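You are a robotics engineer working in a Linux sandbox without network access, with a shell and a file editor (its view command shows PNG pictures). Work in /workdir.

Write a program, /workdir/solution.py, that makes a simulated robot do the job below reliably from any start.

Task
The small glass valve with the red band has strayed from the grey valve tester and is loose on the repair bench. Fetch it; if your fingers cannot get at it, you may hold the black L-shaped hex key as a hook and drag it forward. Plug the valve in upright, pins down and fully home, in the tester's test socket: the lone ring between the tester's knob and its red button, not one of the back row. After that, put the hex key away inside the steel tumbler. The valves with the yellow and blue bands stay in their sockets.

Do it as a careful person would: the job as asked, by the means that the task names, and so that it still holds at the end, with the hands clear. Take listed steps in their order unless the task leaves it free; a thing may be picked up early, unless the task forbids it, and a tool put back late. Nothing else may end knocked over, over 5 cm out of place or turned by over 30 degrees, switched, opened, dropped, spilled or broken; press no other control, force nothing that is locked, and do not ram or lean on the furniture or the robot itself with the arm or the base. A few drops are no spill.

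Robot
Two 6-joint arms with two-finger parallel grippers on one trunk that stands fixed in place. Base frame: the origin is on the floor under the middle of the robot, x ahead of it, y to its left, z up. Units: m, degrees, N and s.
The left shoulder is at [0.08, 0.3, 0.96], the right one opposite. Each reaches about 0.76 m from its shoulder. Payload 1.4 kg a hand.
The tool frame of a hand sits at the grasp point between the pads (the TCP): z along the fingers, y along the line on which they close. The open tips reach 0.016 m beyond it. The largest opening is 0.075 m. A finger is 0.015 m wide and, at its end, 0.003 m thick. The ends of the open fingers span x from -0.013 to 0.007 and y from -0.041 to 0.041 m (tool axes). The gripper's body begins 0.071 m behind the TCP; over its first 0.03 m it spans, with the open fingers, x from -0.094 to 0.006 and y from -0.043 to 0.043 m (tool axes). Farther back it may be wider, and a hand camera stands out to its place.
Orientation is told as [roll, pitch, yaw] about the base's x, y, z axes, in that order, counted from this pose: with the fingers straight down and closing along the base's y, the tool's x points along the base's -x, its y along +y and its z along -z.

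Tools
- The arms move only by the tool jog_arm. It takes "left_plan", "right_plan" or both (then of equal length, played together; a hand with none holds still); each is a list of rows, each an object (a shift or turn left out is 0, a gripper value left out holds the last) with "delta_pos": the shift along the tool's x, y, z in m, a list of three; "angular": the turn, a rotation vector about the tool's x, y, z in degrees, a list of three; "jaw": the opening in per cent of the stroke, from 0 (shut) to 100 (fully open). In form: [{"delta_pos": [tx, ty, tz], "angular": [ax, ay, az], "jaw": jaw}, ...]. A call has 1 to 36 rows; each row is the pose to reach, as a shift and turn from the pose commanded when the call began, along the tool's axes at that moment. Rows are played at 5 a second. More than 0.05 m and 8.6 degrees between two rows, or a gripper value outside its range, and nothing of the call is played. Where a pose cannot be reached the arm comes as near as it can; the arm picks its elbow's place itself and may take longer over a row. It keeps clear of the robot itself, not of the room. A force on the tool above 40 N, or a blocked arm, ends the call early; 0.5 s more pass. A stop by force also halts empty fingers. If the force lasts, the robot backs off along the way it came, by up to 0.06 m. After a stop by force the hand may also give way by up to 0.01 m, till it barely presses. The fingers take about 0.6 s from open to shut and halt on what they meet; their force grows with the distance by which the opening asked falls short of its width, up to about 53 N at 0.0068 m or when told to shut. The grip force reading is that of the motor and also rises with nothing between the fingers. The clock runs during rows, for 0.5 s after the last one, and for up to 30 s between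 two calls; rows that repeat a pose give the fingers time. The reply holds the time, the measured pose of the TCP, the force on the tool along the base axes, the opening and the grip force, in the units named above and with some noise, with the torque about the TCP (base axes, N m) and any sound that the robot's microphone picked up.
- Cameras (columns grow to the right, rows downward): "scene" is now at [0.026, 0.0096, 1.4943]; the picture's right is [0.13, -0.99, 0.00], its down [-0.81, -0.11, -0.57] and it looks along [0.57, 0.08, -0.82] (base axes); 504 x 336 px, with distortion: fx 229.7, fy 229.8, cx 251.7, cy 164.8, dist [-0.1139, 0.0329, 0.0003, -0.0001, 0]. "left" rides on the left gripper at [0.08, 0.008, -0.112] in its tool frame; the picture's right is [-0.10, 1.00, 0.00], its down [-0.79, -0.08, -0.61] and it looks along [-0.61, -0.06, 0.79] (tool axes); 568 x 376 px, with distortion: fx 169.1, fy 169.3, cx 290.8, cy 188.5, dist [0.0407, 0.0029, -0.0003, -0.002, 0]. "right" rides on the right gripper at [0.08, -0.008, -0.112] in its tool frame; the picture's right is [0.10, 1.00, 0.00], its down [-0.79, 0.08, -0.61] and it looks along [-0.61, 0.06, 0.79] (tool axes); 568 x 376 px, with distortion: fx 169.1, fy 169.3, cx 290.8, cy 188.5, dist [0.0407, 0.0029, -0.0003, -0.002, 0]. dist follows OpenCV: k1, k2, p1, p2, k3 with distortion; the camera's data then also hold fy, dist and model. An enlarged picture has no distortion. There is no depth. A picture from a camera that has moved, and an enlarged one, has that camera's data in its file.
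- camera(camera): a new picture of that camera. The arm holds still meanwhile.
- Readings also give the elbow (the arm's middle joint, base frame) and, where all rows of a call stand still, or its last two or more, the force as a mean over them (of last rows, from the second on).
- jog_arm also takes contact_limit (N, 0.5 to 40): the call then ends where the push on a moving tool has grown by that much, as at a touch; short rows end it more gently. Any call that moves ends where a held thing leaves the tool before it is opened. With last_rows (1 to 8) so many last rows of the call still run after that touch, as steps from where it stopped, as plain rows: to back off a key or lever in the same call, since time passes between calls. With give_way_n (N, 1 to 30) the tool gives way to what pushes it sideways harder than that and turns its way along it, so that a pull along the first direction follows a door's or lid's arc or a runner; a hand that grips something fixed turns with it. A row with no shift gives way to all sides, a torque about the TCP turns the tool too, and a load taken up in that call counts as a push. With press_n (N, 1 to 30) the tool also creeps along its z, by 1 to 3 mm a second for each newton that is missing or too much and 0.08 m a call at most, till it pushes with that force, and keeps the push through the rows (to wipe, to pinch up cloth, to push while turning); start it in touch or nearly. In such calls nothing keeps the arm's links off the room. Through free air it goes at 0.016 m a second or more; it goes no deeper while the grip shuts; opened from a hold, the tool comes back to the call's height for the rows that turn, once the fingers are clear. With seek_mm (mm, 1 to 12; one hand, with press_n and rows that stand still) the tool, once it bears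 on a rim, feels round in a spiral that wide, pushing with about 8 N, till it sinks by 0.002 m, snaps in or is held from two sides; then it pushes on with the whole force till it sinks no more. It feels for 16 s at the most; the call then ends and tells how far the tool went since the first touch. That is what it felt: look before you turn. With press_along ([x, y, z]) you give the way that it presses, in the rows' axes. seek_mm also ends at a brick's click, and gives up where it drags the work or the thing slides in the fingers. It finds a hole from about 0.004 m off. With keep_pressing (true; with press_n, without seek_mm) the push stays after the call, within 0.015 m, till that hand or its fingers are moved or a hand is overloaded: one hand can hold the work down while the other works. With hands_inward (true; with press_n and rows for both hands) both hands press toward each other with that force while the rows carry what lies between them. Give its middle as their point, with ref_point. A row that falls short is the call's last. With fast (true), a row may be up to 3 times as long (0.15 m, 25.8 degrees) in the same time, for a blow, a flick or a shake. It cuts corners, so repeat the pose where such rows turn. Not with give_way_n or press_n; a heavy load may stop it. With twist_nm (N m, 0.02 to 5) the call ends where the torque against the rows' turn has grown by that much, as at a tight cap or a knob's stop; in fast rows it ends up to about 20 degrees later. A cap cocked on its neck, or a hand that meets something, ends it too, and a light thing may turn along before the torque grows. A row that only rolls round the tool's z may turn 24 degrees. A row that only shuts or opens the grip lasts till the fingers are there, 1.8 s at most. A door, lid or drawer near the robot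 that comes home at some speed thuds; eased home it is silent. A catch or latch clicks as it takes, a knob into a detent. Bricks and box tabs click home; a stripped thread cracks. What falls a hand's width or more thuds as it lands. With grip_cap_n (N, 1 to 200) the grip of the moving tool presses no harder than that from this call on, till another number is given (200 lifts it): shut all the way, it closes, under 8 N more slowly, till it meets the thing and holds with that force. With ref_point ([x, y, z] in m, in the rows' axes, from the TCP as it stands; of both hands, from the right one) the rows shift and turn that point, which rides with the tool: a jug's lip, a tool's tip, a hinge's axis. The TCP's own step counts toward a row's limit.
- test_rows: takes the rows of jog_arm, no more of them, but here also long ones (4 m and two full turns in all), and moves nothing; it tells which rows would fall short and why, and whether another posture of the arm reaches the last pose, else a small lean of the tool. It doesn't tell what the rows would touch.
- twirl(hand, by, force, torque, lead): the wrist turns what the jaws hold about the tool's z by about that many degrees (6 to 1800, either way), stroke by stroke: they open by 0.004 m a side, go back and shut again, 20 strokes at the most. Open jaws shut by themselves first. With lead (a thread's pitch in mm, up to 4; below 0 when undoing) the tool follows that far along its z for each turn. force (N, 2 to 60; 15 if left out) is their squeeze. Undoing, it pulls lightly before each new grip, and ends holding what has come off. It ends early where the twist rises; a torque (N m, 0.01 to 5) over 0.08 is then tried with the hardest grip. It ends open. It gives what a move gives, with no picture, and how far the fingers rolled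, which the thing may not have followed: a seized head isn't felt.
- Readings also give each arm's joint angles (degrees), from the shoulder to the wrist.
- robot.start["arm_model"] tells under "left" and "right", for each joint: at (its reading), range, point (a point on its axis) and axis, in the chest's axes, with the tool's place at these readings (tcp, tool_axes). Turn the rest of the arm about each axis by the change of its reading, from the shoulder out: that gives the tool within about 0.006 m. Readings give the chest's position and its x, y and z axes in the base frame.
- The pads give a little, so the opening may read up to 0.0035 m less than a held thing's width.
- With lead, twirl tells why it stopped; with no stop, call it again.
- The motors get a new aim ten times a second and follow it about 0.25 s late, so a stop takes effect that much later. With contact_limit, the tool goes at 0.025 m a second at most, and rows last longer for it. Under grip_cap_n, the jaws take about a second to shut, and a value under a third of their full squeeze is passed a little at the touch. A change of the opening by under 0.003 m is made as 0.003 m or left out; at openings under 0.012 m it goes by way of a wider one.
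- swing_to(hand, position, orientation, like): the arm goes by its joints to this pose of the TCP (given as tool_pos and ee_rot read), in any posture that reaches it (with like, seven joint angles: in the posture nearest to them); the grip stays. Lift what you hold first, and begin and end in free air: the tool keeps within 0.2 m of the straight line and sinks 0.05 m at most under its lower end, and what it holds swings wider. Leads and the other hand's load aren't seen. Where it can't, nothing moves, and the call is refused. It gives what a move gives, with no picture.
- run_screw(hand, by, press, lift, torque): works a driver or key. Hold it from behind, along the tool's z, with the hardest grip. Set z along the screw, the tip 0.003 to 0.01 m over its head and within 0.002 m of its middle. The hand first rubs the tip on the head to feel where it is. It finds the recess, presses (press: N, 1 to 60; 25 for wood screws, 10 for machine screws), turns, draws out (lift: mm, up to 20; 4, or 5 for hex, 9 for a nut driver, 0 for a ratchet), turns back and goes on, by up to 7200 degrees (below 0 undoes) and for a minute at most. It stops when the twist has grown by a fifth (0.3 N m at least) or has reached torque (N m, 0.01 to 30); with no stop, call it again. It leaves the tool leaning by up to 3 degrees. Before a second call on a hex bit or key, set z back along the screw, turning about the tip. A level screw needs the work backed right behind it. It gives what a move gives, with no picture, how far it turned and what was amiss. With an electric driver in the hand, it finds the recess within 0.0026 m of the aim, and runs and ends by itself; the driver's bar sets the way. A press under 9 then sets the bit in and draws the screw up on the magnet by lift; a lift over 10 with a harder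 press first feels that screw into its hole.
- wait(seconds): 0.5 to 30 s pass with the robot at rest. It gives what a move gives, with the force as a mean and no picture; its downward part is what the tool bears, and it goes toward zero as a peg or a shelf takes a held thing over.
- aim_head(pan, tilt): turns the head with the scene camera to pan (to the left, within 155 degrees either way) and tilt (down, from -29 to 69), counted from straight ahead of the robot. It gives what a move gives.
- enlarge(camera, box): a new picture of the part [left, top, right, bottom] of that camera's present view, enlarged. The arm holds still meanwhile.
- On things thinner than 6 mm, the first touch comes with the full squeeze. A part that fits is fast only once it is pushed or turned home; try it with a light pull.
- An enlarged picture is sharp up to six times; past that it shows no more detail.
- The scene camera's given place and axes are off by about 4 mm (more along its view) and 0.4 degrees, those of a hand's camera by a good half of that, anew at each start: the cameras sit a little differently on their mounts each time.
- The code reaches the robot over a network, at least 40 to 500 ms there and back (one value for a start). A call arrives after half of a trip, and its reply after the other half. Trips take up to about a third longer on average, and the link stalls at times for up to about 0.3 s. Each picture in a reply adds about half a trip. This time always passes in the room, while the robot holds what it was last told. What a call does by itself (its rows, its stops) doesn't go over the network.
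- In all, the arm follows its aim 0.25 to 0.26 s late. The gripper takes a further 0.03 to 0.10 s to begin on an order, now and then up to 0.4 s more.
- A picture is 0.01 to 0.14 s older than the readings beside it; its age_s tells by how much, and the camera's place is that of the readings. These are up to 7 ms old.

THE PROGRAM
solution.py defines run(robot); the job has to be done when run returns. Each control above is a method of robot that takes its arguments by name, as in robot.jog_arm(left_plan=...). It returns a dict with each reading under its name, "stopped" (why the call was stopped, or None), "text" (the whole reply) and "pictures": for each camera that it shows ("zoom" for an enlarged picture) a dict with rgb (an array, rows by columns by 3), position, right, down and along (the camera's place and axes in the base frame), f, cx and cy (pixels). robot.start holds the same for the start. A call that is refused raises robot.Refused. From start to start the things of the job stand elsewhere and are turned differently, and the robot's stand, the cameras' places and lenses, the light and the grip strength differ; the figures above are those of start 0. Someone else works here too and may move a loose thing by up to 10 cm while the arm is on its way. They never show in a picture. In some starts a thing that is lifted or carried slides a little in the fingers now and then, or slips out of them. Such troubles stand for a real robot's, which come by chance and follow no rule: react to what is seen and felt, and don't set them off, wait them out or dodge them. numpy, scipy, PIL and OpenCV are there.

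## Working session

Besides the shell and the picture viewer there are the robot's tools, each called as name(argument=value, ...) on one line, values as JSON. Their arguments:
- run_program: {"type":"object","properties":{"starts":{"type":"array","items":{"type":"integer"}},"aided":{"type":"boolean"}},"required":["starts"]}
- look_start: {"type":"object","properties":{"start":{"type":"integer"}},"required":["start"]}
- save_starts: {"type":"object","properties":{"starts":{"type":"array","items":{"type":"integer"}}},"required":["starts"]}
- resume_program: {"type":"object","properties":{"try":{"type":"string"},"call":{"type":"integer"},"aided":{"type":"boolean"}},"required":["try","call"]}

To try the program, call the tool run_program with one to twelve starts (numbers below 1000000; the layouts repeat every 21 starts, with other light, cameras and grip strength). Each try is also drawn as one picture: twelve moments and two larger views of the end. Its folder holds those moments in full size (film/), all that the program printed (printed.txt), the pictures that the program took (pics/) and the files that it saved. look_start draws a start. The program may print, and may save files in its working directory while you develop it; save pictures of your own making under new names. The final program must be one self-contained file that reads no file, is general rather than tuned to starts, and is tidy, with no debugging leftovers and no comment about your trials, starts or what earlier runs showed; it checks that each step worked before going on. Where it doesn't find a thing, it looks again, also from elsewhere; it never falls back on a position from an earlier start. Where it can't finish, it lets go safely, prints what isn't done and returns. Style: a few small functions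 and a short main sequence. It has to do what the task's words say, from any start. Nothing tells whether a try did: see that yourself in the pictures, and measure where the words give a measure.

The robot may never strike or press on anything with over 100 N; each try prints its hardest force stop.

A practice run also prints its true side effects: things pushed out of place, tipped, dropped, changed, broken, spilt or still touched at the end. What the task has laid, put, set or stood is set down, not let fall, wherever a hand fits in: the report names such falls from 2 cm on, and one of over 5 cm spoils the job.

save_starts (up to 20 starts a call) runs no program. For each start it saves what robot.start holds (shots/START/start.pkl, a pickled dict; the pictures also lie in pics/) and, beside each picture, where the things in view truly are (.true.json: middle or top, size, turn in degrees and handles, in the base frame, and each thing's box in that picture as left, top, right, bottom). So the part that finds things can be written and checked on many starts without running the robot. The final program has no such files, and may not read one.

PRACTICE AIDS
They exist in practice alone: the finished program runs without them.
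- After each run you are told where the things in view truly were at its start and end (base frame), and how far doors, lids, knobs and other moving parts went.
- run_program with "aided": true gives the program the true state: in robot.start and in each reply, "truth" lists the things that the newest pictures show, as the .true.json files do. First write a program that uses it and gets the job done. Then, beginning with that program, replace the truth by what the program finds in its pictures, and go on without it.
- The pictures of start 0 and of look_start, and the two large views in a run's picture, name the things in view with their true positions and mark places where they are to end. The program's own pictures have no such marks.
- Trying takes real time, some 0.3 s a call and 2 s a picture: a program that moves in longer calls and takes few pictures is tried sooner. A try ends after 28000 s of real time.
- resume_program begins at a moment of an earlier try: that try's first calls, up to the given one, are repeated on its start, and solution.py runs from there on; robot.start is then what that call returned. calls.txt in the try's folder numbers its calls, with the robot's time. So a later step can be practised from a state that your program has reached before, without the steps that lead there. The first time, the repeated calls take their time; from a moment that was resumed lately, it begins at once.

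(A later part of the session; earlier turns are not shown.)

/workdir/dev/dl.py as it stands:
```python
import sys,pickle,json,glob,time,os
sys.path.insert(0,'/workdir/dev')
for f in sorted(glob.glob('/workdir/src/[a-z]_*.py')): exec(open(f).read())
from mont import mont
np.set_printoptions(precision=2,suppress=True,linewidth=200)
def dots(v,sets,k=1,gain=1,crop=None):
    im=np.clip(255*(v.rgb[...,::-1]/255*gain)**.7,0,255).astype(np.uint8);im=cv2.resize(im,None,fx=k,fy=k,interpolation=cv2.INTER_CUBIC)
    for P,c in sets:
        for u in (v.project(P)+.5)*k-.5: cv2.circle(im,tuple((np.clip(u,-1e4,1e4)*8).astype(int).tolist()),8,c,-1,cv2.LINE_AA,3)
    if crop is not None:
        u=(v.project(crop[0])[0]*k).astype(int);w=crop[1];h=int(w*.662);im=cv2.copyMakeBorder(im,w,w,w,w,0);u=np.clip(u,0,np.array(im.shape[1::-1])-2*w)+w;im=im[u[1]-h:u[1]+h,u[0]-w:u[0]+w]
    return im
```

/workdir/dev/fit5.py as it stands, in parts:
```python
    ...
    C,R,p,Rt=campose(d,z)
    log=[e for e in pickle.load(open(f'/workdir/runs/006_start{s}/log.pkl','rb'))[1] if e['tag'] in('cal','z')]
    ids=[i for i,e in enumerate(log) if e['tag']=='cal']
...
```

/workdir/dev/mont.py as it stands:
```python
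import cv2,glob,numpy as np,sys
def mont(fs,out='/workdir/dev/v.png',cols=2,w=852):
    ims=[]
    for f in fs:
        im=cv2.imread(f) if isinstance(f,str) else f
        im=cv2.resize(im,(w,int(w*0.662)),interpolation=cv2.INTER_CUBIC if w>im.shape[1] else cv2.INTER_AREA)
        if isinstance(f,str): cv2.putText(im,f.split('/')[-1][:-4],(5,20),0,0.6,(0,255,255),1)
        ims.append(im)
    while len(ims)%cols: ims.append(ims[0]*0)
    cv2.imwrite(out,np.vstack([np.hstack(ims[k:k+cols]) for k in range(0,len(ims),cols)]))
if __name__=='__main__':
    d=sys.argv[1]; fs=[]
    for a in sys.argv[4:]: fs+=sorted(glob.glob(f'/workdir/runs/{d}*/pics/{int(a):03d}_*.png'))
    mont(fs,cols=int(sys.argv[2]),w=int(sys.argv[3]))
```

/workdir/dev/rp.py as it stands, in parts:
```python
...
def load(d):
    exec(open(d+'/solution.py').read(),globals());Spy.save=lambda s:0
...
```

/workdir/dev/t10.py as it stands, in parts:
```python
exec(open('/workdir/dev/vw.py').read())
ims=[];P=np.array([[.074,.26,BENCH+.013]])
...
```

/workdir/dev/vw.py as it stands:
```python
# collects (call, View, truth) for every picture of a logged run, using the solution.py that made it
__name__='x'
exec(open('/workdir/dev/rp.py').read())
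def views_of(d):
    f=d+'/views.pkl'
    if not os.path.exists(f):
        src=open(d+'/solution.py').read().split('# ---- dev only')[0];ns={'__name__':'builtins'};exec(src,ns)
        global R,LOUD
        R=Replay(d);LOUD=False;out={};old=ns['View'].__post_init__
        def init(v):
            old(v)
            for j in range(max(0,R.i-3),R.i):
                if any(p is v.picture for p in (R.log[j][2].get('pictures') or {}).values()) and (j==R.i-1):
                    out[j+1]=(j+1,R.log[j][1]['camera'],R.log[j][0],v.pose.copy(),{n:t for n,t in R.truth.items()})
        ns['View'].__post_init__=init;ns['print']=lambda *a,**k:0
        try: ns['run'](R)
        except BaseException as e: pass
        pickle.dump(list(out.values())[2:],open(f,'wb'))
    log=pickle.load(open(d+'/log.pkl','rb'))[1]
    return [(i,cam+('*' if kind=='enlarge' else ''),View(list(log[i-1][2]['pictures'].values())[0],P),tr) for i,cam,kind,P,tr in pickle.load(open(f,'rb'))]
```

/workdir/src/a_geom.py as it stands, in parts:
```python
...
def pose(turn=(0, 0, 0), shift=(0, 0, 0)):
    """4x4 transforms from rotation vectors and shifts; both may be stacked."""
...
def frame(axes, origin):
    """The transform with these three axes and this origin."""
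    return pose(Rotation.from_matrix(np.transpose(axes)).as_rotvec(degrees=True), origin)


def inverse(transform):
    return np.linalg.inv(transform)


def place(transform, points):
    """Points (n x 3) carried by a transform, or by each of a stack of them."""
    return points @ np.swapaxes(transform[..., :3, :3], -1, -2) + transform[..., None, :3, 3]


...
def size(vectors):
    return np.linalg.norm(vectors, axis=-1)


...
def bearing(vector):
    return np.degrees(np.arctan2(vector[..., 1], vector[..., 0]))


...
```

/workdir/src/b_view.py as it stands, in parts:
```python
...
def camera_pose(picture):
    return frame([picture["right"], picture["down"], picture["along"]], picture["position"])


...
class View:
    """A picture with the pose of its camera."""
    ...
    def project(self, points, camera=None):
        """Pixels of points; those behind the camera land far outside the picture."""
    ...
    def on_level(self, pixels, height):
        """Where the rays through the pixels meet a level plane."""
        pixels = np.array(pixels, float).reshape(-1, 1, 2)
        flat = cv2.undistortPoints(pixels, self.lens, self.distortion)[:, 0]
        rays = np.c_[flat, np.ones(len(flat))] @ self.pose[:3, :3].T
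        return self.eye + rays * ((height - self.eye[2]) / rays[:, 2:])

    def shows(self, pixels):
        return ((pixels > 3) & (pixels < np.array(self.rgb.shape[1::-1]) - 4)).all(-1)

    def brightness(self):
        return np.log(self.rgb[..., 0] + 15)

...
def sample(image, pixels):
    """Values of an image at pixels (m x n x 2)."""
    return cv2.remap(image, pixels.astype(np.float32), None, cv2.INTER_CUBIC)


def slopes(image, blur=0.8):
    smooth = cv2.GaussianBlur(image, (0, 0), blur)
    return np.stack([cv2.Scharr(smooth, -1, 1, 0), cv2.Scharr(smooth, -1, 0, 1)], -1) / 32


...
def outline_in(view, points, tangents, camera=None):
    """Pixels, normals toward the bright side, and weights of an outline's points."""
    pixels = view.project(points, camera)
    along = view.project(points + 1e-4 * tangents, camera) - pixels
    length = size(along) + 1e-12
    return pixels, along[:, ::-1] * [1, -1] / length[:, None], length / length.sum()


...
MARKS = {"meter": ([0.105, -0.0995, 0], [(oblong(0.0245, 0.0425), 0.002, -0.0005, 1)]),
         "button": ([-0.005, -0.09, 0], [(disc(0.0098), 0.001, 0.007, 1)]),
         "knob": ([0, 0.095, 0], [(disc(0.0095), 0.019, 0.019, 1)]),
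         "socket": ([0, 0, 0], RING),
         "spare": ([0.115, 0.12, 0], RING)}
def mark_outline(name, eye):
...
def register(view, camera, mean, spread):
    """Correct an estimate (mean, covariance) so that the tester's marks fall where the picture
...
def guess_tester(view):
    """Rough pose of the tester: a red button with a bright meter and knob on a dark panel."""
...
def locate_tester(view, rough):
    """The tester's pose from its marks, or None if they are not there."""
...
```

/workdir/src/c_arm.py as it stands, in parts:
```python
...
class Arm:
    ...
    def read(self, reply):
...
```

View /workdir/runs/016_start12/pics/008_zoom.png

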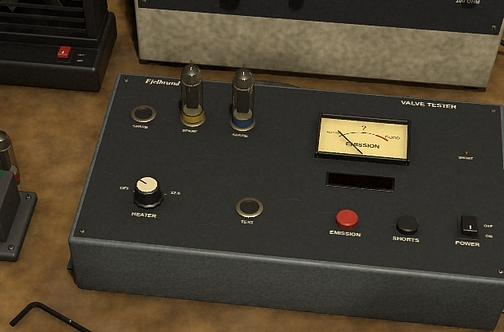

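```bash
cd /workdir && cat > dev/t11.py <<'EOF'
exec(open('/workdir/dev/dl.py').read())
st,log,_=pickle.load(open('/workdir/runs/016_start12/log.pkl','rb'))
for i,(n,k,r) in enumerate(log):
    print(i+1,n,{a:b for a,b in k.items() if 'plan' not in a})
w=log[4][2]['pictures']['scene'];z=log[5][2]['pictures']['zoom']
v=View(w,camera_pose(w));rough=guess_tester(v);print(rough)
vz=View(z,camera_pose(z))
_m=match_outline
def match_outline(*a):
    r=_m(*a);print('  match',r,'reach',a[-1]);return r
_e=estimate
def estimate(*a):
    r=_e(*a);print('  est',r[0]*[1,1e3,1e3,1e3],r[2]);return r
print(locate_tester(vz,rough))
print([t for t in st['truth'] if 'socket' in t['name'] or 'knob' in t['name']])
EOF
python3 dev/t11.py
```

```text
1 jog_arm {}
2 jog_arm {}
3 jog_arm {}
4 jog_arm {}
5 camera {'camera': 'scene'}
6 enlarge {'camera': 'scene', 'box': [184.80197846152026, 36.76435180150212, 342.73138232691423, 142.0506210450981]}
7 aim_head {'pan': 22.6, 'tilt': 48.9}
8 camera {'camera': 'scene'}
9 enlarge {'camera': 'scene', 'box': [248.72739416572122, 91.64261144978414, 405.54715611586505, 196.18911941654667]}
10 aim_head {'pan': -7.4, 'tilt': 48.9}
11 camera {'camera': 'scene'}
12 enlarge {'camera': 'scene', 'box': [121.35675519601106, 87.46496623768468, 278.6617360906463, 192.33495350077482]}
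13 aim_head {'pan': 52.6, 'tilt': 56.9}
14 camera {'camera': 'scene'}
15 enlarge {'camera': 'scene', 'box': [75.10889328519045, 0.0, 216.12934209642407, 94.01363254082241]}
16 aim_head {'pan': -37.4, 'tilt': 56.9}
17 camera {'camera': 'scene'}
18 enlarge {'camera': 'scene', 'box': [0.0, 89.87117783371886, 156.02152826563184, 193.88553001080678]}
[[1.   0.   0.   0.61]
 [0.   1.   0.   0.06]
 [0.   0.   1.   0.9 ]
 [0.   0.   0.   1.  ]]
  match (array([ 2.13, -2.  ]), np.float64(1.0)) reach 46.80850014185762
  est [ 0.07 -0.68  1.58 -2.12] 0.15787017123496638
  match (array([-0.45,  1.93]), np.float64(0.9654773971483888)) reach 15.260364667792576
  est [  0.13  10.17   0.72 -11.04] 1.0172330803435825
  match (array([9.62, 2.43]), np.float64(1.0000000000000002)) reach 8.06961875495652
  est [ -0.53 -12.09   3.46  10.78] 3.8078529634348848
  match (array([-0.33, -0.33]), np.float64(0.9999999999999998)) reach 4.018482996240359
  est [ -0.49 -12.17   3.35  10.74] 3.7302609359242207
  match (array([ 2.39, -0.05]), np.float64(0.9999999999999998)) reach 4.8012479881999575
  est [ -0.18 -15.21   3.25  13.5 ] 4.85207589111228
  match (array([ 0.41, -2.4 ]), np.float64(1.0)) reach 4.087876072142556
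  est [ -0.18 -15.12   3.27  13.4 ] 4.843130942790116
  match (array([-0.88,  1.31]), np.float64(0.9999999999999998)) reach 4.069173430906883
  est [ -0.19 -14.94   3.31  13.25] 4.827278898473401
  match (array([0.13, 1.  ]), np.float64(1.0)) reach 4.0578170109807985
  est [ -0.18 -14.97   3.31  13.26] 4.820833104346305
  match (array([-0.42, -0.04]), np.float64(0.9999999999999999)) reach 3.7905284389117275
  est [ -0.18 -14.96   3.33  13.25] 4.815424213680629
  match (array([0.93, 0.12]), np.float64(0.9999999999999999)) reach 4.134738599993257
  est [ -0.19 -14.91   3.33  13.21] 4.797218499145707
None
[{'name': 'valve tester test socket', 'centre': [0.626, 0.06, 0.892], 'size': [0.026, 0.026, 0.003], 'yaw': -90.0, 'tilt': 0, 'foot_top_z': [0.89, 0.893]}, {'name': 'heater voltage knob', 'centre': [0.626, 0.155, 0.899], 'handles': [[0.626, 0.155, 0.903]], 'moves': 'turns', 'axis': [0.0, 0.0, -1.0], 'pivot': [0.626, 0.155, 0.89], 'now': 0.0, 'shut_open': [0.0, 120.0]}]
```

```bash
cd /workdir && cat > dev/t11.py <<'EOF'
exec(open('/workdir/dev/dl.py').read())
for s in range(0,22):
    try: T=json.load(open(f'/workdir/shots/{s}/pics/000_scene.true.json'))['things']
    except Exception: continue
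    g=lambda n:[np.array(t['centre']) for t in T if t['name']==n]
    so,kn=g('valve tester test socket'),g('heater voltage knob')
    if not so or not kn: print(s,'-');continue
    so,kn=so[0],kn[0]
    S=inverse(pose(np.round((bearing(kn-so)-90)/5)*5*Z,[so[0],so[1],.89]))
    print(s,so,[(n[:6],(place(S,np.array(g(n)))*1e3).round().astype(int).tolist()) for n in('heater voltage knob','emission test button','shorts test button','valve tester power switch','banded valve') if g(n)])
st,log,_=pickle.load(open('/workdir/runs/016_start12/log.pkl','rb'))
ims=[]
for d,i in (('016_start12',5),('016_start3',5),('016_start8',5),('016_start14',5)):
    st,log,_=pickle.load(open(f'/workdir/runs/{d}/log.pkl','rb'))
    i=[j for j,l in enumerate(log) if l[0]=='enlarge'][0]
    z=log[i][2]['pictures']['zoom'];so=[t['centre'] for t in st['truth'] if 'test socket' in t['name']][0]
    v=View(z,pose(shift=-np.array([so[0],so[1],.89]))@camera_pose(z))
    print(d,{k:z[k] for k in z if k!='rgb'})
    ims.append(dots(v,[(mark_outline(n,v.eye)[0],(0,255,0)) for n in MARKS],k=2))
mont(ims,cols=2,w=900)
EOF
python3 dev/t11.py
```

```text
0 [0.63 0.06 0.89] [('heater', [[0, 95, 9]]), ('emissi', [[-5, -90, 4]]), ('shorts', [[-5, -145, 4]]), ('valve ', [[0, -200, 6]]), ('banded', [[74, 260, -37], [115, 70, 28], [115, 20, 28]])]
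1 [0.63 0.06 0.89] [('heater', [[0, 95, 9]]), ('emissi', [[-5, -90, 4]]), ('shorts', [[-5, -145, 4]]), ('valve ', [[0, -200, 6]]), ('banded', [[74, 260, -37], [115, 70, 28], [115, 20, 28]])]
3 [0.63 0.01 0.89] [('heater', [[0, 95, 9]]), ('emissi', [[-5, -90, 4]]), ('shorts', [[-5, -145, 4]]), ('banded', [[74, 260, -37], [115, 70, 28]])]
4 -
5 [0.63 0.06 0.89] [('heater', [[0, 95, 9]]), ('emissi', [[-5, -90, 4]]), ('shorts', [[-5, -145, 4]]), ('valve ', [[0, -200, 6]]), ('banded', [[74, 260, -37], [115, 70, 28], [115, 20, 28]])]
6 [0.44 0.52 0.89] [('heater', [[0, 96, 9]]), ('emissi', [[-5, -90, 4]]), ('banded', [[74, 261, -37], [115, 71, 28], [115, 21, 28]])]
7 [0.63 0.06 0.89] [('heater', [[0, 95, 9]]), ('emissi', [[-5, -90, 4]]), ('shorts', [[-5, -145, 4]]), ('valve ', [[0, -200, 6]]), ('banded', [[74, 260, -37], [115, 70, 28], [115, 20, 28]])]
8 [0.63 0.11 0.89] [('heater', [[0, 95, 9]]), ('emissi', [[-5, -90, 4]]), ('shorts', [[-5, -145, 4]]), ('valve ', [[0, -200, 6]]), ('banded', [[74, 260, -37], [115, 70, 28], [115, 20, 28]])]
9 [0.63 0.06 0.89] [('heater', [[0, 95, 9]]), ('emissi', [[-5, -90, 4]]), ('shorts', [[-5, -145, 4]]), ('valve ', [[0, -200, 6]]), ('banded', [[74, 260, -37], [115, 70, 28], [115, 20, 28]])]
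10 [0.63 0.01 0.89] [('heater', [[0, 95, 9]]), ('emissi', [[-5, -90, 4]]), ('shorts', [[-5, -145, 4]]), ('valve ', [[0, -200, 6]]), ('banded', [[74, 260, -37]])]
11 [ 0.63 -0.14  0.89] [('heater', [[0, 95, 9]]), ('banded', [[74, 260, -37], [115, 20, 28], [115, 70, 28]])]
12 [0.63 0.06 0.89] [('heater', [[0, 95, 9]]), ('emissi', [[-5, -90, 4]]), ('shorts', [[-5, -145, 4]]), ('valve ', [[0, -200, 6]]), ('banded', [[74, 260, -37], [115, 70, 28], [115, 20, 28]])]
13 [ 0.63 -0.04  0.89] [('heater', [[0, 95, 9]]), ('emissi', [[-5, -90, 4]]), ('shorts', [[-5, -145, 4]]), ('valve ', [[0, -200, 6]]), ('banded', [[74, 260, -37]])]
14 [0.63 0.06 0.89] [('heater', [[0, 95, 9]]), ('emissi', [[-5, -90, 4]]), ('shorts', [[-5, -145, 4]]), ('valve ', [[0, -200, 6]]), ('banded', [[74, 260, -37], [115, 70, 28], [115, 20, 28]])]
15 [0.63 0.01 0.89] [('heater', [[0, 95, 9]]), ('emissi', [[-5, -90, 4]]), ('shorts', [[-5, -145, 4]]), ('valve ', [[0, -200, 6]]), ('banded', [[74, 260, -37]])]
16 [ 0.63 -0.04  0.89] [('heater', [[0, 95, 9]]), ('emissi', [[-5, -90, 4]]), ('shorts', [[-5, -145, 4]]), ('valve ', [[0, -200, 6]]), ('banded', [[74, 260, -37]])]
17 [0.63 0.01 0.89] [('heater', [[0, 95, 9]]), ('emissi', [[-5, -90, 4]]), ('shorts', [[-5, -145, 4]]), ('valve ', [[0, -200, 6]]), ('banded', [[74, 260, -37]])]
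18 [0.63 0.06 0.89] [('heater', [[0, 95, 9]]), ('emissi', [[-5, -90, 4]]), ('shorts', [[-5, -145, 4]]), ('valve ', [[0, -200, 6]]), ('banded', [[74, 260, -37], [115, 70, 28], [115, 20, 28]])]
19 [ 0.63 -0.14  0.89] [('heater', [[0, 95, 9]]), ('emissi', [[-5, -90, 4]]), ('shorts', [[-5, -145, 4]]), ('banded', [[74, 260, -37], [115, 20, 28]])]
20 [0.63 0.06 0.89] [('heater', [[0, 95, 9]]), ('emissi', [[-5, -90, 4]]), ('shorts', [[-5, -145, 4]]), ('valve ', [[0, -200, 6]]), ('banded', [[74, 260, -37], [115, 70, 28], [115, 20, 28]])]
21 [0.63 0.06 0.89] [('heater', [[0, 95, 9]]), ('emissi', [[-5, -90, 4]]), ('shorts', [[-5, -145, 4]]), ('valve ', [[0, -200, 6]]), ('banded', [[74, 260, -37], [115, 70, 28]])]
016_start12 {'position': array([0.02, 0.01, 1.49]), 'right': array([ 0.13, -0.99,  0.  ]), 'down': array([-0.83, -0.11, -0.55]), 'along': array([ 0.54,  0.07, -0.84]), 'f': 905.4, 'cx': 213.7, 'cy': 400.6, 'age_s': 0.024}
016_start3 {'position': array([0.03, 0.01, 1.51]), 'right': array([ 0.11, -0.99,  0.  ]), 'down': array([-0.72, -0.08, -0.69]), 'along': array([ 0.69,  0.08, -0.72]), 'f': 917.4, 'cx': 177.3, 'cy': 191.8, 'age_s': 0.088}
016_start8 {'position': array([0.04, 0.  , 1.51]), 'right': array([ 0.02, -1.  ,  0.  ]), 'down': array([-0.67, -0.01, -0.74]), 'along': array([ 0.74,  0.01, -0.67]), 'f': 930.5, 'cx': 362.8, 'cy': 136.2, 'age_s': 0.1}
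016_start14 {'position': array([0.02, 0.03, 1.5 ]), 'right': array([ 0.4 , -0.92,  0.  ]), 'down': array([-0.71, -0.31, -0.63]), 'along': array([ 0.58,  0.26, -0.77]), 'f': 938.4, 'cx': -12.9, 'cy': 259.0, 'age_s': 0.099}
```

View /workdir/dev/v.png

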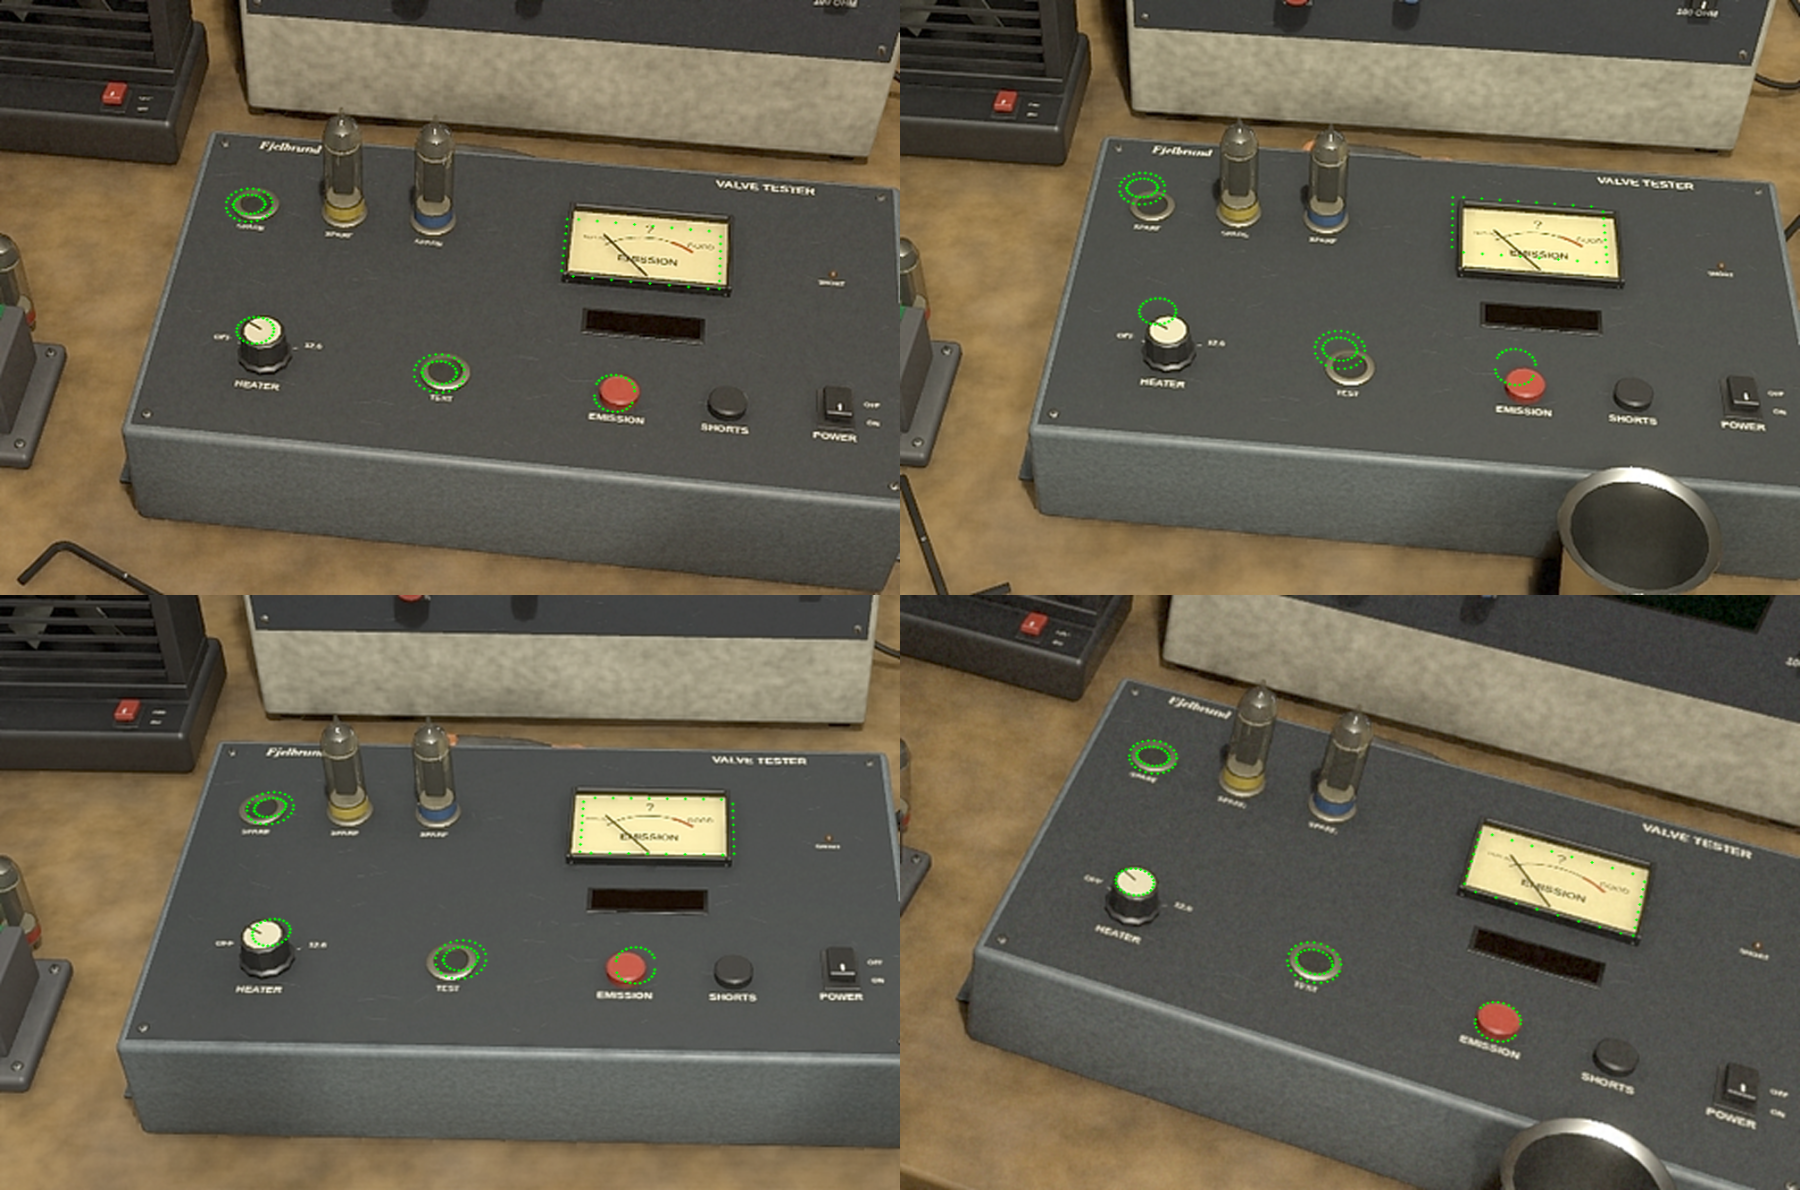

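```bash
cd /workdir && cat > dev/t11.py <<'EOF'
exec(open('/workdir/dev/dl.py').read())
M=dict(MARKS);ims=[]
for d in sorted(glob.glob('/workdir/runs/01[0-6]*'))[4:]:
    st,log,_=pickle.load(open(f'{d}/log.pkl','rb'))
    ii=[j for j,l in enumerate(log) if l[0]=='enlarge' and l[1]['camera']=='scene']
    if not ii: continue
    i=ii[0]
    w=log[i-1][2]['pictures']['scene'];z=log[i][2]['pictures']['zoom']
    rough=guess_tester(View(w,camera_pose(w)))
    MARKS.clear();MARKS.update({k:M[k] for k in M if k!='meter'})
    T=locate_tester(View(z,camera_pose(z)),rough)
    MARKS.clear();MARKS.update(M)
    if T is None: print(d,None);continue
    v=View(z,inverse(T)@camera_pose(z));sl=slopes(v.brightness());out=[]
    for n in MARKS:
        P,t=mark_outline(n,v.eye);sh,s=match_outline(sl,*outline_in(v,P,t),10)
        m=P.mean(0);out.append((n,((v.on_level(v.project(m)+sh,m[2])[0]-m)[:2]*1e3).round(1).tolist()))
    print(d[-11:],T[:3,3].round(3).tolist(),v.eye,out)
    ims.append(dots(v,[(mark_outline(n,v.eye)[0],(0,255,0)) for n in MARKS],k=4,crop=(np.array([.105,-.1,0]),280)))
mont(ims,cols=3,w=560)
EOF
python3 dev/t11.py
```

```text
/014_start1 [0.62, 0.059, 0.896] [-0.59 -0.07  0.6 ] [('meter', [4.2, 0.5]), ('button', [-0.7, 0.2]), ('knob', [-0.4, -0.5]), ('socket', [0.8, 0.0]), ('spare', [0.4, 0.4])]
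/015_start1 [0.62, 0.059, 0.896] [-0.59 -0.07  0.6 ] [('meter', [4.2, 0.5]), ('button', [-0.7, 0.2]), ('knob', [-0.4, -0.5]), ('socket', [0.8, 0.0]), ('spare', [0.4, 0.4])]
016_start11 [0.629, -0.14, 0.895] [-0.61  0.12  0.6 ] [('meter', [4.5, -0.7]), ('button', [-0.2, 0.0]), ('knob', [-0.7, -0.0]), ('socket', [0.5, 0.0]), ('spare', [0.2, -0.2])]
016_start12 [0.628, 0.057, 0.889] [-0.6  -0.05  0.6 ] [('meter', [5.4, -0.1]), ('button', [-0.3, 0.2]), ('knob', [-0.9, -0.3]), ('socket', [0.9, 0.2]), ('spare', [0.4, -0.1])]
016_start14 [0.627, 0.06, 0.89] [-0.6  -0.03  0.61] [('meter', [4.0, -0.3]), ('button', [-0.4, -0.0]), ('knob', [-0.2, -0.1]), ('socket', [0.6, 0.0]), ('spare', [0.0, 0.1])]
/016_start3 [0.621, 0.004, 0.883] [-0.59  0.    0.62] [('meter', [3.8, -0.7]), ('button', [-0.1, -0.1]), ('knob', [-0.3, 0.1]), ('socket', [0.9, 0.2]), ('spare', [-0.5, -0.3])]
/workdir/runs/016_start4 None
/016_start8 [0.623, 0.114, 0.891] [-0.58 -0.12  0.62] [('meter', [3.6, 0.6]), ('button', [-0.6, 0.2]), ('knob', [-0.1, -0.5]), ('socket', [0.6, 0.0]), ('spare', [0.3, 0.4])]
```

View /workdir/dev/v.png

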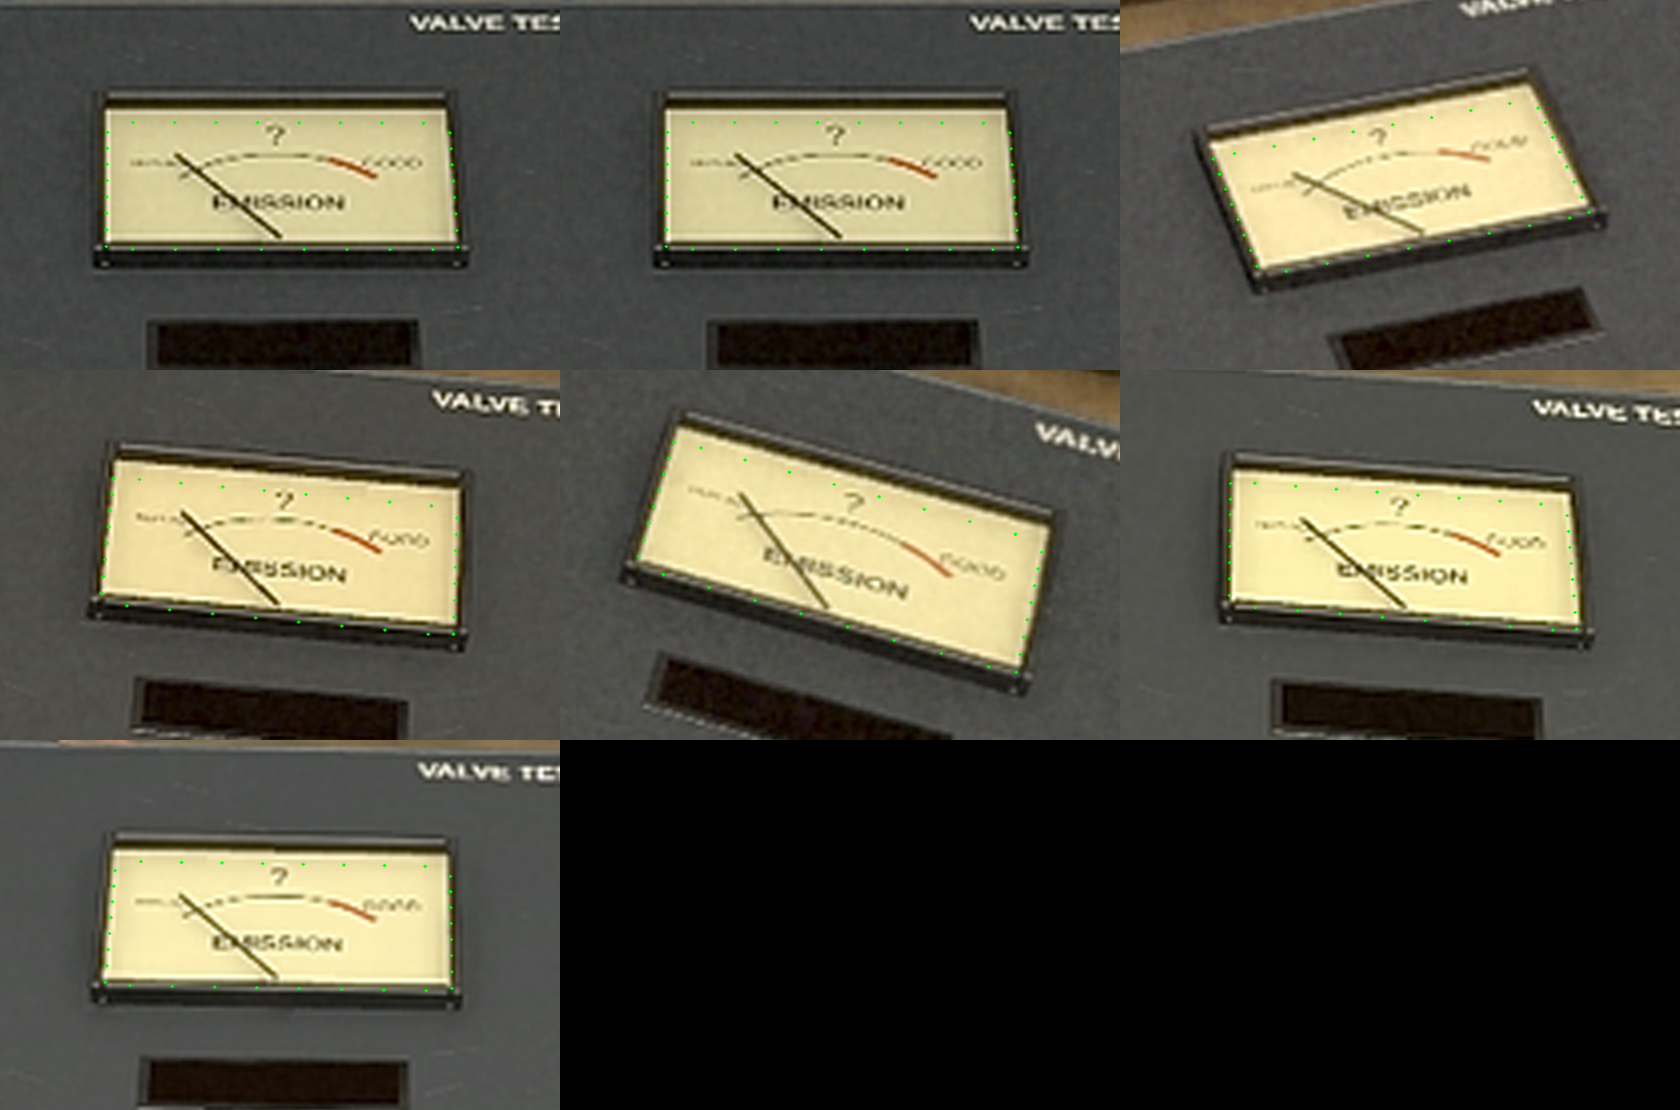

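```bash
cd /workdir && cat > dev/ba3.py <<'EOF'
exec(open('/workdir/dev/vw.py').read())
from scipy.optimize import least_squares
from scipy.sparse import lil_matrix
V=[]
for d in ['015_start1','016_start3','016_start8','016_start11','016_start14']:
    for i,cam,v,tr in views_of('/workdir/runs/'+d): V.append((d,i,cam,v))
print(len(V))
def edges(v,sl,P,t,reach):
    px,n,_=outline_in(v,P,t);st=np.linspace(-reach,reach,41)
    f=sample(sl,px[:,None]+st[:,None]*n[:,None]);a=(f*n[:,None]).sum(-1);k=a.argmax(1)
    ok=(k>0)&(k<40)&(a.max(1)>.06)&(a.max(1)>.9*size(f)[np.arange(len(k)),k])&v.shows(px)
    return px+st[k][:,None]*n,n,ok
obs=[];poses=[]
for d,i,cam,v in V:
    def camera(values): return pose(values[...,:3],values[...,3:]+v.eye)@pose(shift=-v.eye)@v.pose
    vals,_,seen=register(v,camera,np.zeros(6),np.diag([1,1,1,.01,.01,.01])**2)
    if len(seen)<4: continue
    v=View(v.picture,camera(vals));sl=slopes(v.brightness());o=[]
    for n in seen:
        P,t=mark_outline(n,v.eye);sh,_=match_outline(sl,*outline_in(v,P,t),4)
        sc=v.lens[0,0]/size(P.mean(0)-v.eye)
        e,nn,ok=edges(v,sl,P,t,max(1.5,sc*(.004 if n=='meter' else .0015)))
        o.append((n,e,nn,ok))
    obs.append((d,i,cam,v,o))
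print(len(obs),[(o[2],len(o[4]),int(np.degrees(np.arcsin(o[3].eye[2]/size(o[3].eye-[.05,0,0]))))) for o in obs])
pickle.dump([(d,i,cam,{k:x for k,x in v.picture.items()},v.pose,o) for d,i,cam,v,o in obs],open('/workdir/dev/ba3.pkl','wb'))
EOF
time python3 dev/ba3.py
```

```text
93
24 [('left', 5, 35), ('left', 5, 32), ('left', 4, 44), ('left', 5, 45), ('left', 4, 44), ('left', 4, 34), ('right', 4, 32), ('right', 4, 46), ('right', 4, 33), ('right', 4, 37), ('right', 4, 29), ('right', 4, 24), ('scene', 5, 42), ('scene', 5, 42), ('left', 4, 25), ('left', 4, 31), ('left', 4, 24), ('scene*', 5, 44), ('scene', 4, 44), ('scene*', 5, 44), ('scene*', 4, 42), ('scene', 4, 43), ('scene*', 4, 44), ('scene', 4, 43)]
real	0m10.198s
user	0m11.430s
sys	0m1.181s
```

```bash
cd /workdir && cat dev/ba2.py | head -70; python3 -c "
import pickle
d=pickle.load(open('dev/ba006.pkl','rb'));print(type(d),len(d));
print([type(x) for x in d] if isinstance(d,(list,tuple)) else list(d)[:5])
"; ls runs/006_start0 runs/005_start0
```

```text
from lib import *
import sys,glob
from scipy.optimize import least_squares
from scipy.sparse import lil_matrix
np.set_printoptions(precision=2,suppress=True,linewidth=200)
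def bundle(pics,LX,lo,verbose=True):
    "true camera poses from SIFT tracks; gauge from the tester's coloured parts"
    sift=cv2.SIFT_create(3000,contrastThreshold=0.015)
    H,W=pics[0]['rgb'].shape[:2]
    mask=np.full((2*H,2*W),255,np.uint8)
    cv2.fillPoly(mask,[np.array([[235,160],[255,160],[255,255],[325,255],[325,155],[350,155],[440,250],[400,376],[190,376],[160,250]])*2],0)
    F=[]
    for p in pics:
        g=cv2.cvtColor(p['rgb'],cv2.COLOR_RGB2GRAY); g=(255*(g/255.)**0.6).astype(np.uint8)
        k,d=sift.detectAndCompute(cv2.resize(g,None,fx=2,fy=2,interpolation=cv2.INTER_CUBIC),mask)
        uv=(np.array([x.pt for x in k])-0.25+0.5)/2-0.5
        n=cv2.undistortPoints(uv[:,None],K_of(p),np.array(p['dist']))[:,0]
        F.append((n,d))
    par={}
    def find(a):
        while par.setdefault(a,a)!=a: a=par[a]
        return a
    bf=cv2.BFMatcher();N=len(pics)
    C=np.array([p['position'] for p in pics])
    for i in range(N):
        dist=np.linalg.norm(C-C[i],axis=1)+0.2*np.array([np.linalg.norm(camR(p)-camR(pics[i])) for p in pics])
        js=set(np.argsort(dist)[1:9].tolist()+np.random.default_rng(i).choice(N,4).tolist())-{i}
        for j in js:
            m=[a for a,b in bf.knnMatch(F[i][1],F[j][1],k=2) if a.distance<0.7*b.distance]
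            if len(m)<20: continue
            a=F[i][0][[x.queryIdx for x in m]];b=F[j][0][[x.trainIdx for x in m]]
            E,ok=cv2.findEssentialMat(a,b,np.eye(3),cv2.RANSAC,0.999,0.6/169)
            for x,o in zip(m,ok.ravel()):
                if o: par[find((i,x.queryIdx))]=find((j,x.trainIdx))
    T={}
    for a in list(par): T.setdefault(find(a),[]).append(a)
    tr=[t for t in T.values() if len(t)>=3 and len({i for i,_ in t})==len(t)]
    tr=sorted(tr,key=len)[::-1][:2500]
    LM=[(x,0) for x in LX]
    Rs=np.array([camR(p) for p in pics]);X=[];obs=[]
    for t in tr:
        A=np.zeros((3,3));b=np.zeros(3)
        for i,k in t:
            d=Rs[i]@np.r_[F[i][0][k],1];d/=np.linalg.norm(d);M=np.eye(3)-np.outer(d,d)+1e-5*np.eye(3);A+=M;b+=M@(C[i]+0.5*d)
        x=np.linalg.solve(A,b)
        if (x-C[i])@d<0.08: x=C[i]+0.6*d
        obs+=[(i,len(X),*F[i][0][k]) for i,k in t];X.append(x)
    X=np.array(X);nx=len(X);X=np.vstack([X,[x for x,_ in LM]])
    obs=np.array(obs+[(i,j+nx,a,b) for i,j,a,b in lo]);ci=obs[:,0].astype(int);pi=obs[:,1].astype(int);w0=np.where(pi>=nx,2,1)
    C0=C.copy();X0=X.copy();Rs=Rs.copy()
    for it,sc in enumerate([3]*6+[1.5]*5+[.5]*10):
        Y=np.einsum('nji,nj->ni',Rs[ci],X[pi]-C[ci]);z=np.maximum(Y[:,2],.02);r=(obs[:,2:]-Y[:,:2]/z[:,None])*169
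        w=w0/(1+(r**2).sum(1)/(sc/w0)**2)
        D=np.zeros((len(r),2,3));D[:,0,0]=D[:,1,1]=169/z;D[:,:,2]=-169*Y[:,:2]/z[:,None]**2
        Jx=np.einsum('nab,ncb->nac',D,Rs[ci]);Jr=np.cross(Jx,(X[pi]-C[ci])[:,None,:]);Jc=np.concatenate([-Jx,Jr],2)
        U=np.zeros((N,6,6));V=np.zeros((len(X),3,3));Wm=np.zeros((N,len(X),6,3));gc=np.zeros((N,6));gx=np.zeros((len(X),3))
        np.add.at(U,ci,np.einsum('n,nai,naj->nij',w,Jc,Jc));np.add.at(V,pi,np.einsum('n,nai,naj->nij',w,Jx,Jx))
        np.add.at(Wm,(ci,pi),np.einsum('n,nai,naj->nij',w,Jc,Jx));np.add.at(gc,ci,np.einsum('n,nai,na->ni',w,Jc,r));np.add.at(gx,pi,np.einsum('n,nai,na->ni',w,Jx,r))
        V[:nx]+=np.eye(3)*(300 if it<8 else 30);V[nx:]+=np.eye(3)*1e6;V[nx]-=np.eye(3)*.99e6;gx[nx+1:]+=1e6*(X0[nx+1:]-X[nx+1:]);U+=np.eye(6)*10
        Vi=np.linalg.inv(V);WV=np.einsum('npij,pjk->npik',Wm,Vi)
        A=-(WV.transpose(0,2,1,3).reshape(6*N,-1)@Wm.transpose(0,2,1,3).reshape(6*N,-1).T)
        for i in range(N):A[6*i:6*i+6,6*i:6*i+6]+=U[i]
        dc=np.linalg.solve(A,(gc-np.einsum('npik,pk->ni',WV,gx)).ravel()).reshape(N,6)
        X=X+np.einsum('pij,pj->pi',Vi,gx-np.einsum('npij,ni->pj',Wm,dc));C=C+dc[:,:3];Rs=Rot.from_rotvec(dc[:,3:]).as_matrix()@Rs
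    e=np.linalg.norm(r,axis=1)
    if verbose: print('tracks',nx,'median res',np.median(e[pi<nx]),'lm res',[round(float(np.median(e[pi==nx+j])),2) for j in range(len(LM))])
    print('dLM',(X[nx:]-X0[nx:])*1e3,'obs/pic',np.bincount(ci[e<.7]))
    return C,Rs
<class 'dict'> 3
[0, 21, 42]
runs/005_start0:
calls.txt
film
film.png
log.pkl
pics
printed.txt
solution.py

runs/006_start0:
calls.txt
film
film.png
log.pkl
pics
printed.txt
solution.py
```

```bash
cd /workdir && cat dev/fit6.py; python3 - <<'EOF'
import pickle
d=pickle.load(open('dev/ba006.pkl','rb'))
for k in d: print(k,type(d[k]),len(d[k]),[getattr(x,'shape',type(x)) for x in d[k]][:5])
L=pickle.load(open('runs/006_start0/log.pkl','rb'));print(type(L),len(L),[type(x) for x in L][:4])
EOF
```

```text
from fit3 import *
B=pickle.load(open('ba006.pkl','rb'))
def run(show=False,**sg):
  sig=np.concatenate([np.ones(m)*sg.get(n,0) for n,m in SL.items()]);on=sig>0;print('==',sg)
  def full(x): z=np.zeros(len(sig));z[on]=x*sig[on];return z
  for s,d in data.items():
    ids,Cb,Rb=B[s]
    def res(x):
        C,R,_,_=campose(d,full(x[1:]));return np.c_[(C[ids]-S-(Cb-S)*(1+x[0]/100))*1e3,Rot.from_matrix(R[ids]@Rb.transpose(0,2,1)).as_rotvec(degrees=True)]
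    x=least_squares(lambda x:np.r_[(res(x)/[.5,.5,.5,.1,.1,.1]).ravel(),x],np.zeros(on.sum()+1),loss='soft_l1').x;e=res(x)
    print(' mad',1.48*np.median(np.abs(e),0),'sc %.2f'%x[0],*[f'{n} {v}' for n,v in split(full(x[1:])).items() if n in sg])
    if show and s==21:
        for i,r in zip(ids,e): print(d['Q'][i].round(),d['sg'][i].round(),r)
if __name__=='__main__':
  b=dict(off=4,cam=2,camr=.2,base=20,baser=1)
  run(**b);run(**b,back=.2,sag=1);run(**b,back=.2,sag=1,link=5)
0 <class 'tuple'> 3 [<class 'list'>, (44, 3), (44, 3, 3)]
21 <class 'tuple'> 3 [<class 'list'>, (44, 3), (44, 3, 3)]
42 <class 'tuple'> 3 [<class 'list'>, (44, 3), (44, 3, 3)]
<class 'tuple'> 2 [<class 'dict'>, <class 'list'>]
```

```bash
cd /workdir && cat > dev/ba3.py <<'EOF'
exec(open('/workdir/dev/vw.py').read())
V=[]
for d in ['015_start1','016_start3','016_start8','016_start11','016_start14']:
    for i,cam,v,tr in views_of('/workdir/runs/'+d): V.append((d,i,cam,v))
B=pickle.load(open('/workdir/dev/ba006.pkl','rb'))
for s in B:
    st,L=pickle.load(open(f'/workdir/runs/006_start{s}/log.pkl','rb'))
    pics=[p for l in L for r in l if isinstance(r,dict) for n,p in (r.get('pictures') or {}).items() if n=='left']
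    print(len(pics),B[s][0][:5],B[s][0][-1],len(L))
    ids,C,Rs=B[s]
    for k,(i,c,r) in enumerate(zip(ids,C,Rs)):
        V.append((f'006_{s}',i,'left',View(pics[k],frame(r.T,c-[.626,.06,.89]))))
for d in ['016_start12']:
    st,log,_=pickle.load(open(f'/workdir/runs/{d}/log.pkl','rb'))
    for i,l in enumerate(log):
        if l[0]=='enlarge': z=l[2]['pictures']['zoom'];V.append((d,i,'scene*',View(z,pose(shift=[-.626,-.06,-.89])@camera_pose(z))))
print(len(V))
def edges(v,sl,P,t,reach):
    px,n,_=outline_in(v,P,t);st=np.linspace(-reach,reach,41)
    f=sample(sl,px[:,None]+st[:,None]*n[:,None]);a=(f*n[:,None]).sum(-1);k=a.argmax(1)
    ok=(k>0)&(k<40)&(a.max(1)>.06)&(a.max(1)>.9*size(f)[np.arange(len(k)),k])&v.shows(px)
    return px+st[k][:,None]*n,n,ok
obs=[];poses=[]
_est=estimate
def estimate(*a):
    r=_est(*a);return r[0],r[1],r[2]/2
for d,i,cam,v in V:
    if cam=='scene': continue
    def camera(values): return pose(values[...,:3],values[...,3:]+v.eye)@pose(shift=-v.eye)@v.pose
    vals,_,seen=register(v,camera,np.zeros(6),np.diag([1,1,1,.01,.01,.01])**2)
    if len(seen)<3: continue
    P0=v.pose;v=View(v.picture,camera(vals));sl=slopes(v.brightness());o=[]
    for n in seen:
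        P,t=mark_outline(n,v.eye)
        sc=v.lens[0,0]/size(P.mean(0)-v.eye)
        e,nn,ok=edges(v,sl,P,t,max(1.5,sc*(.005 if n=='meter' else .0018)))
        o.append((n,e,nn,ok))
    obs.append((d,i,cam,v,o,P0))
print(len(obs),[(o[2],len(o[4]),int(np.degrees(np.arcsin(o[3].eye[2]/size(o[3].eye-[.05,0,0]))))) for o in obs])
pickle.dump([(d,i,cam,{k:x for k,x in v.picture.items()},v.pose,o,P0) for d,i,cam,v,o,P0 in obs],open('/workdir/dev/ba3.pkl','wb'))
EOF
time python3 dev/ba3.py
```

```text
0 [0, 1, 2, 3, 4] 57 155Traceback (most recent call last):
  File "/workdir/dev/ba3.py", line 12, in <module>
    V.append((f'006_{s}',i,'left',View(pics[k],frame(r.T,c-[.626,.06,.89]))))
                                       ~~~~^^^
IndexError: list index out of range

real	0m0.620s
user	0m0.539s
sys	0m0.271s
```

```bash
cd /workdir && python3 - <<'EOF'
import pickle
st,L=pickle.load(open('runs/006_start0/log.pkl','rb'))
for l in L[:4]: print(type(l),[ (type(x),list(x)[:6] if isinstance(x,dict) else '') for x in l] if not isinstance(l,dict) else list(l))
EOF
head -20 dev/fit3.py; cat dev/fit2.py | head -20; grep -l ba006 dev/*.py
```

```text
<class 'dict'> ['name', 'tag', 'args', 'reply', 'state']
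<class 'dict'> ['name', 'tag', 'args', 'reply', 'state']
<class 'dict'> ['name', 'tag', 'args', 'reply', 'state']
<class 'dict'> ['name', 'tag', 'args', 'reply', 'state']
from fit2 import *
def fkz(K,Q,T):
    N=len(Q);R=np.tile(np.eye(3),(N,1,1));t=np.zeros((N,3))
    for j,i in enumerate(K.idx):
        a=K.ax[i]/np.linalg.norm(K.ax[i]);t=t+R@T[j]
        Ri=Rot.from_rotvec(np.outer(np.radians(Q[:,j]-K.at[i]),a)).as_matrix()
        t=t+np.einsum('nij,nj->ni',R,K.pt[i]-Ri@K.pt[i]);R=R@Ri
    return R@K.tcp+t,R@K.R
SL=dict(off=6,sag=6,cam=3,camr=3,back=6,base=3,baser=3,link=15,gain=6)
def split(z):
    o={};k=0
    for n,m in SL.items(): o[n]=z[k:k+m];k+=m
    return o
def campose(d,z):
    z=split(z);K=d['K']
    p,R=fkz(K,d['Q']+z['off']+z['sag']*d['G']+z['back']*d['sg']+z['gain']/100*(d['Q']-K.at[K.idx]),np.r_[z['base'],z['link']].reshape(6,3)/1e3)
    B=Rot.from_rotvec(z['baser'],degrees=True).as_matrix();p=(p-K.pt[0])@B.T+K.pt[0];R=B@R
    return p+np.einsum('nij,nj->ni',R,d['c']+z['cam']/1e3),R@Rot.from_rotvec(z['camr'],degrees=True).as_matrix()@d['Rc'],p,R
def resid(d,z):
    C,R,_,_=campose(d,z);Y=np.einsum('nji,nj->ni',R[d['i']],d['X']-C[d['i']])
from lm import *
import sys
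D=pickle.load(open('obs006.pkl','rb'));S=np.array([.626,.06,.89]);names=list(MARKS)
def fkv(K,Q):
    N=len(Q);R=np.tile(np.eye(3),(N,1,1));t=np.zeros((N,3));P=[];A=[]
    for j,i in enumerate(K.idx):
        a=K.ax[i]/np.linalg.norm(K.ax[i]);P.append(R@K.pt[i]+t);A.append(R@a)
        Ri=Rot.from_rotvec(np.outer(np.radians(Q[:,j]-K.at[i]),a)).as_matrix()
        t=t+np.einsum('nij,nj->ni',R,K.pt[i]-Ri@K.pt[i]);R=R@Ri
    return R@K.tcp+t,R@K.R,P,A
def grav(K,Q):
    p,R,P,A=fkv(K,Q)
    com=[(P[1]+P[2])/2,(P[2]+P[3])/2,(P[3]+P[4])/2,P[5],P[5]+0.06*R[:,:,2]];m=[1.4,1.0,.45,.4,.7]
    return np.array([0*Q[:,0]]+[sum((A[j]*np.cross(com[k]-P[j],[0,0,-9.81*m[k]])).sum(1) for k in range(j-1,5)) for j in range(1,6)]).T
data={}
for s,L in D.items():
    st=pickle.load(open(f'/workdir/runs/006_start{s}/log.pkl','rb'))[0];K=Kin(st,'left')
    Q=np.array([K.ik(np.array(a['left_tool_pos']),rot_of(a['left_ee_rot']),a['left_joint angles'],n=5)[0][K.idx] for a,*_ in L])
    sg=np.zeros_like(Q)
    for i in range(1,len(Q)): sg[i]=np.clip(sg[i-1]+np.where(np.abs(Q[i]-Q[i-1])>.5,Q[i]-Q[i-1],0)/.3,-1,1)
dev/ba3.py
dev/fit5.py
dev/fit6.py
```

```bash
cd /workdir && python3 - <<'EOF'
s=open('dev/ba3.py').read()
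s=s.replace("pics=[p for l in L for r in l if isinstance(r,dict) for n,p in (r.get('pictures') or {}).items() if n=='left']","pics=[p for l in L if l['name']=='camera' for n,p in (l['reply'].get('pictures') or {}).items() if n=='left']")
s=s.replace("View(pics[k],","View(pics[i],")
open('dev/ba3.py','w').write(s)
EOF
time python3 dev/ba3.py
```

```text
44 [0, 1, 2, 3, 4] 57 155Traceback (most recent call last):
  File "/workdir/dev/ba3.py", line 12, in <module>
    V.append((f'006_{s}',i,'left',View(pics[i],frame(r.T,c-[.626,.06,.89]))))
                                       ~~~~^^^
IndexError: list index out of range

real	0m0.739s
user	0m0.611s
sys	0m0.334s
```

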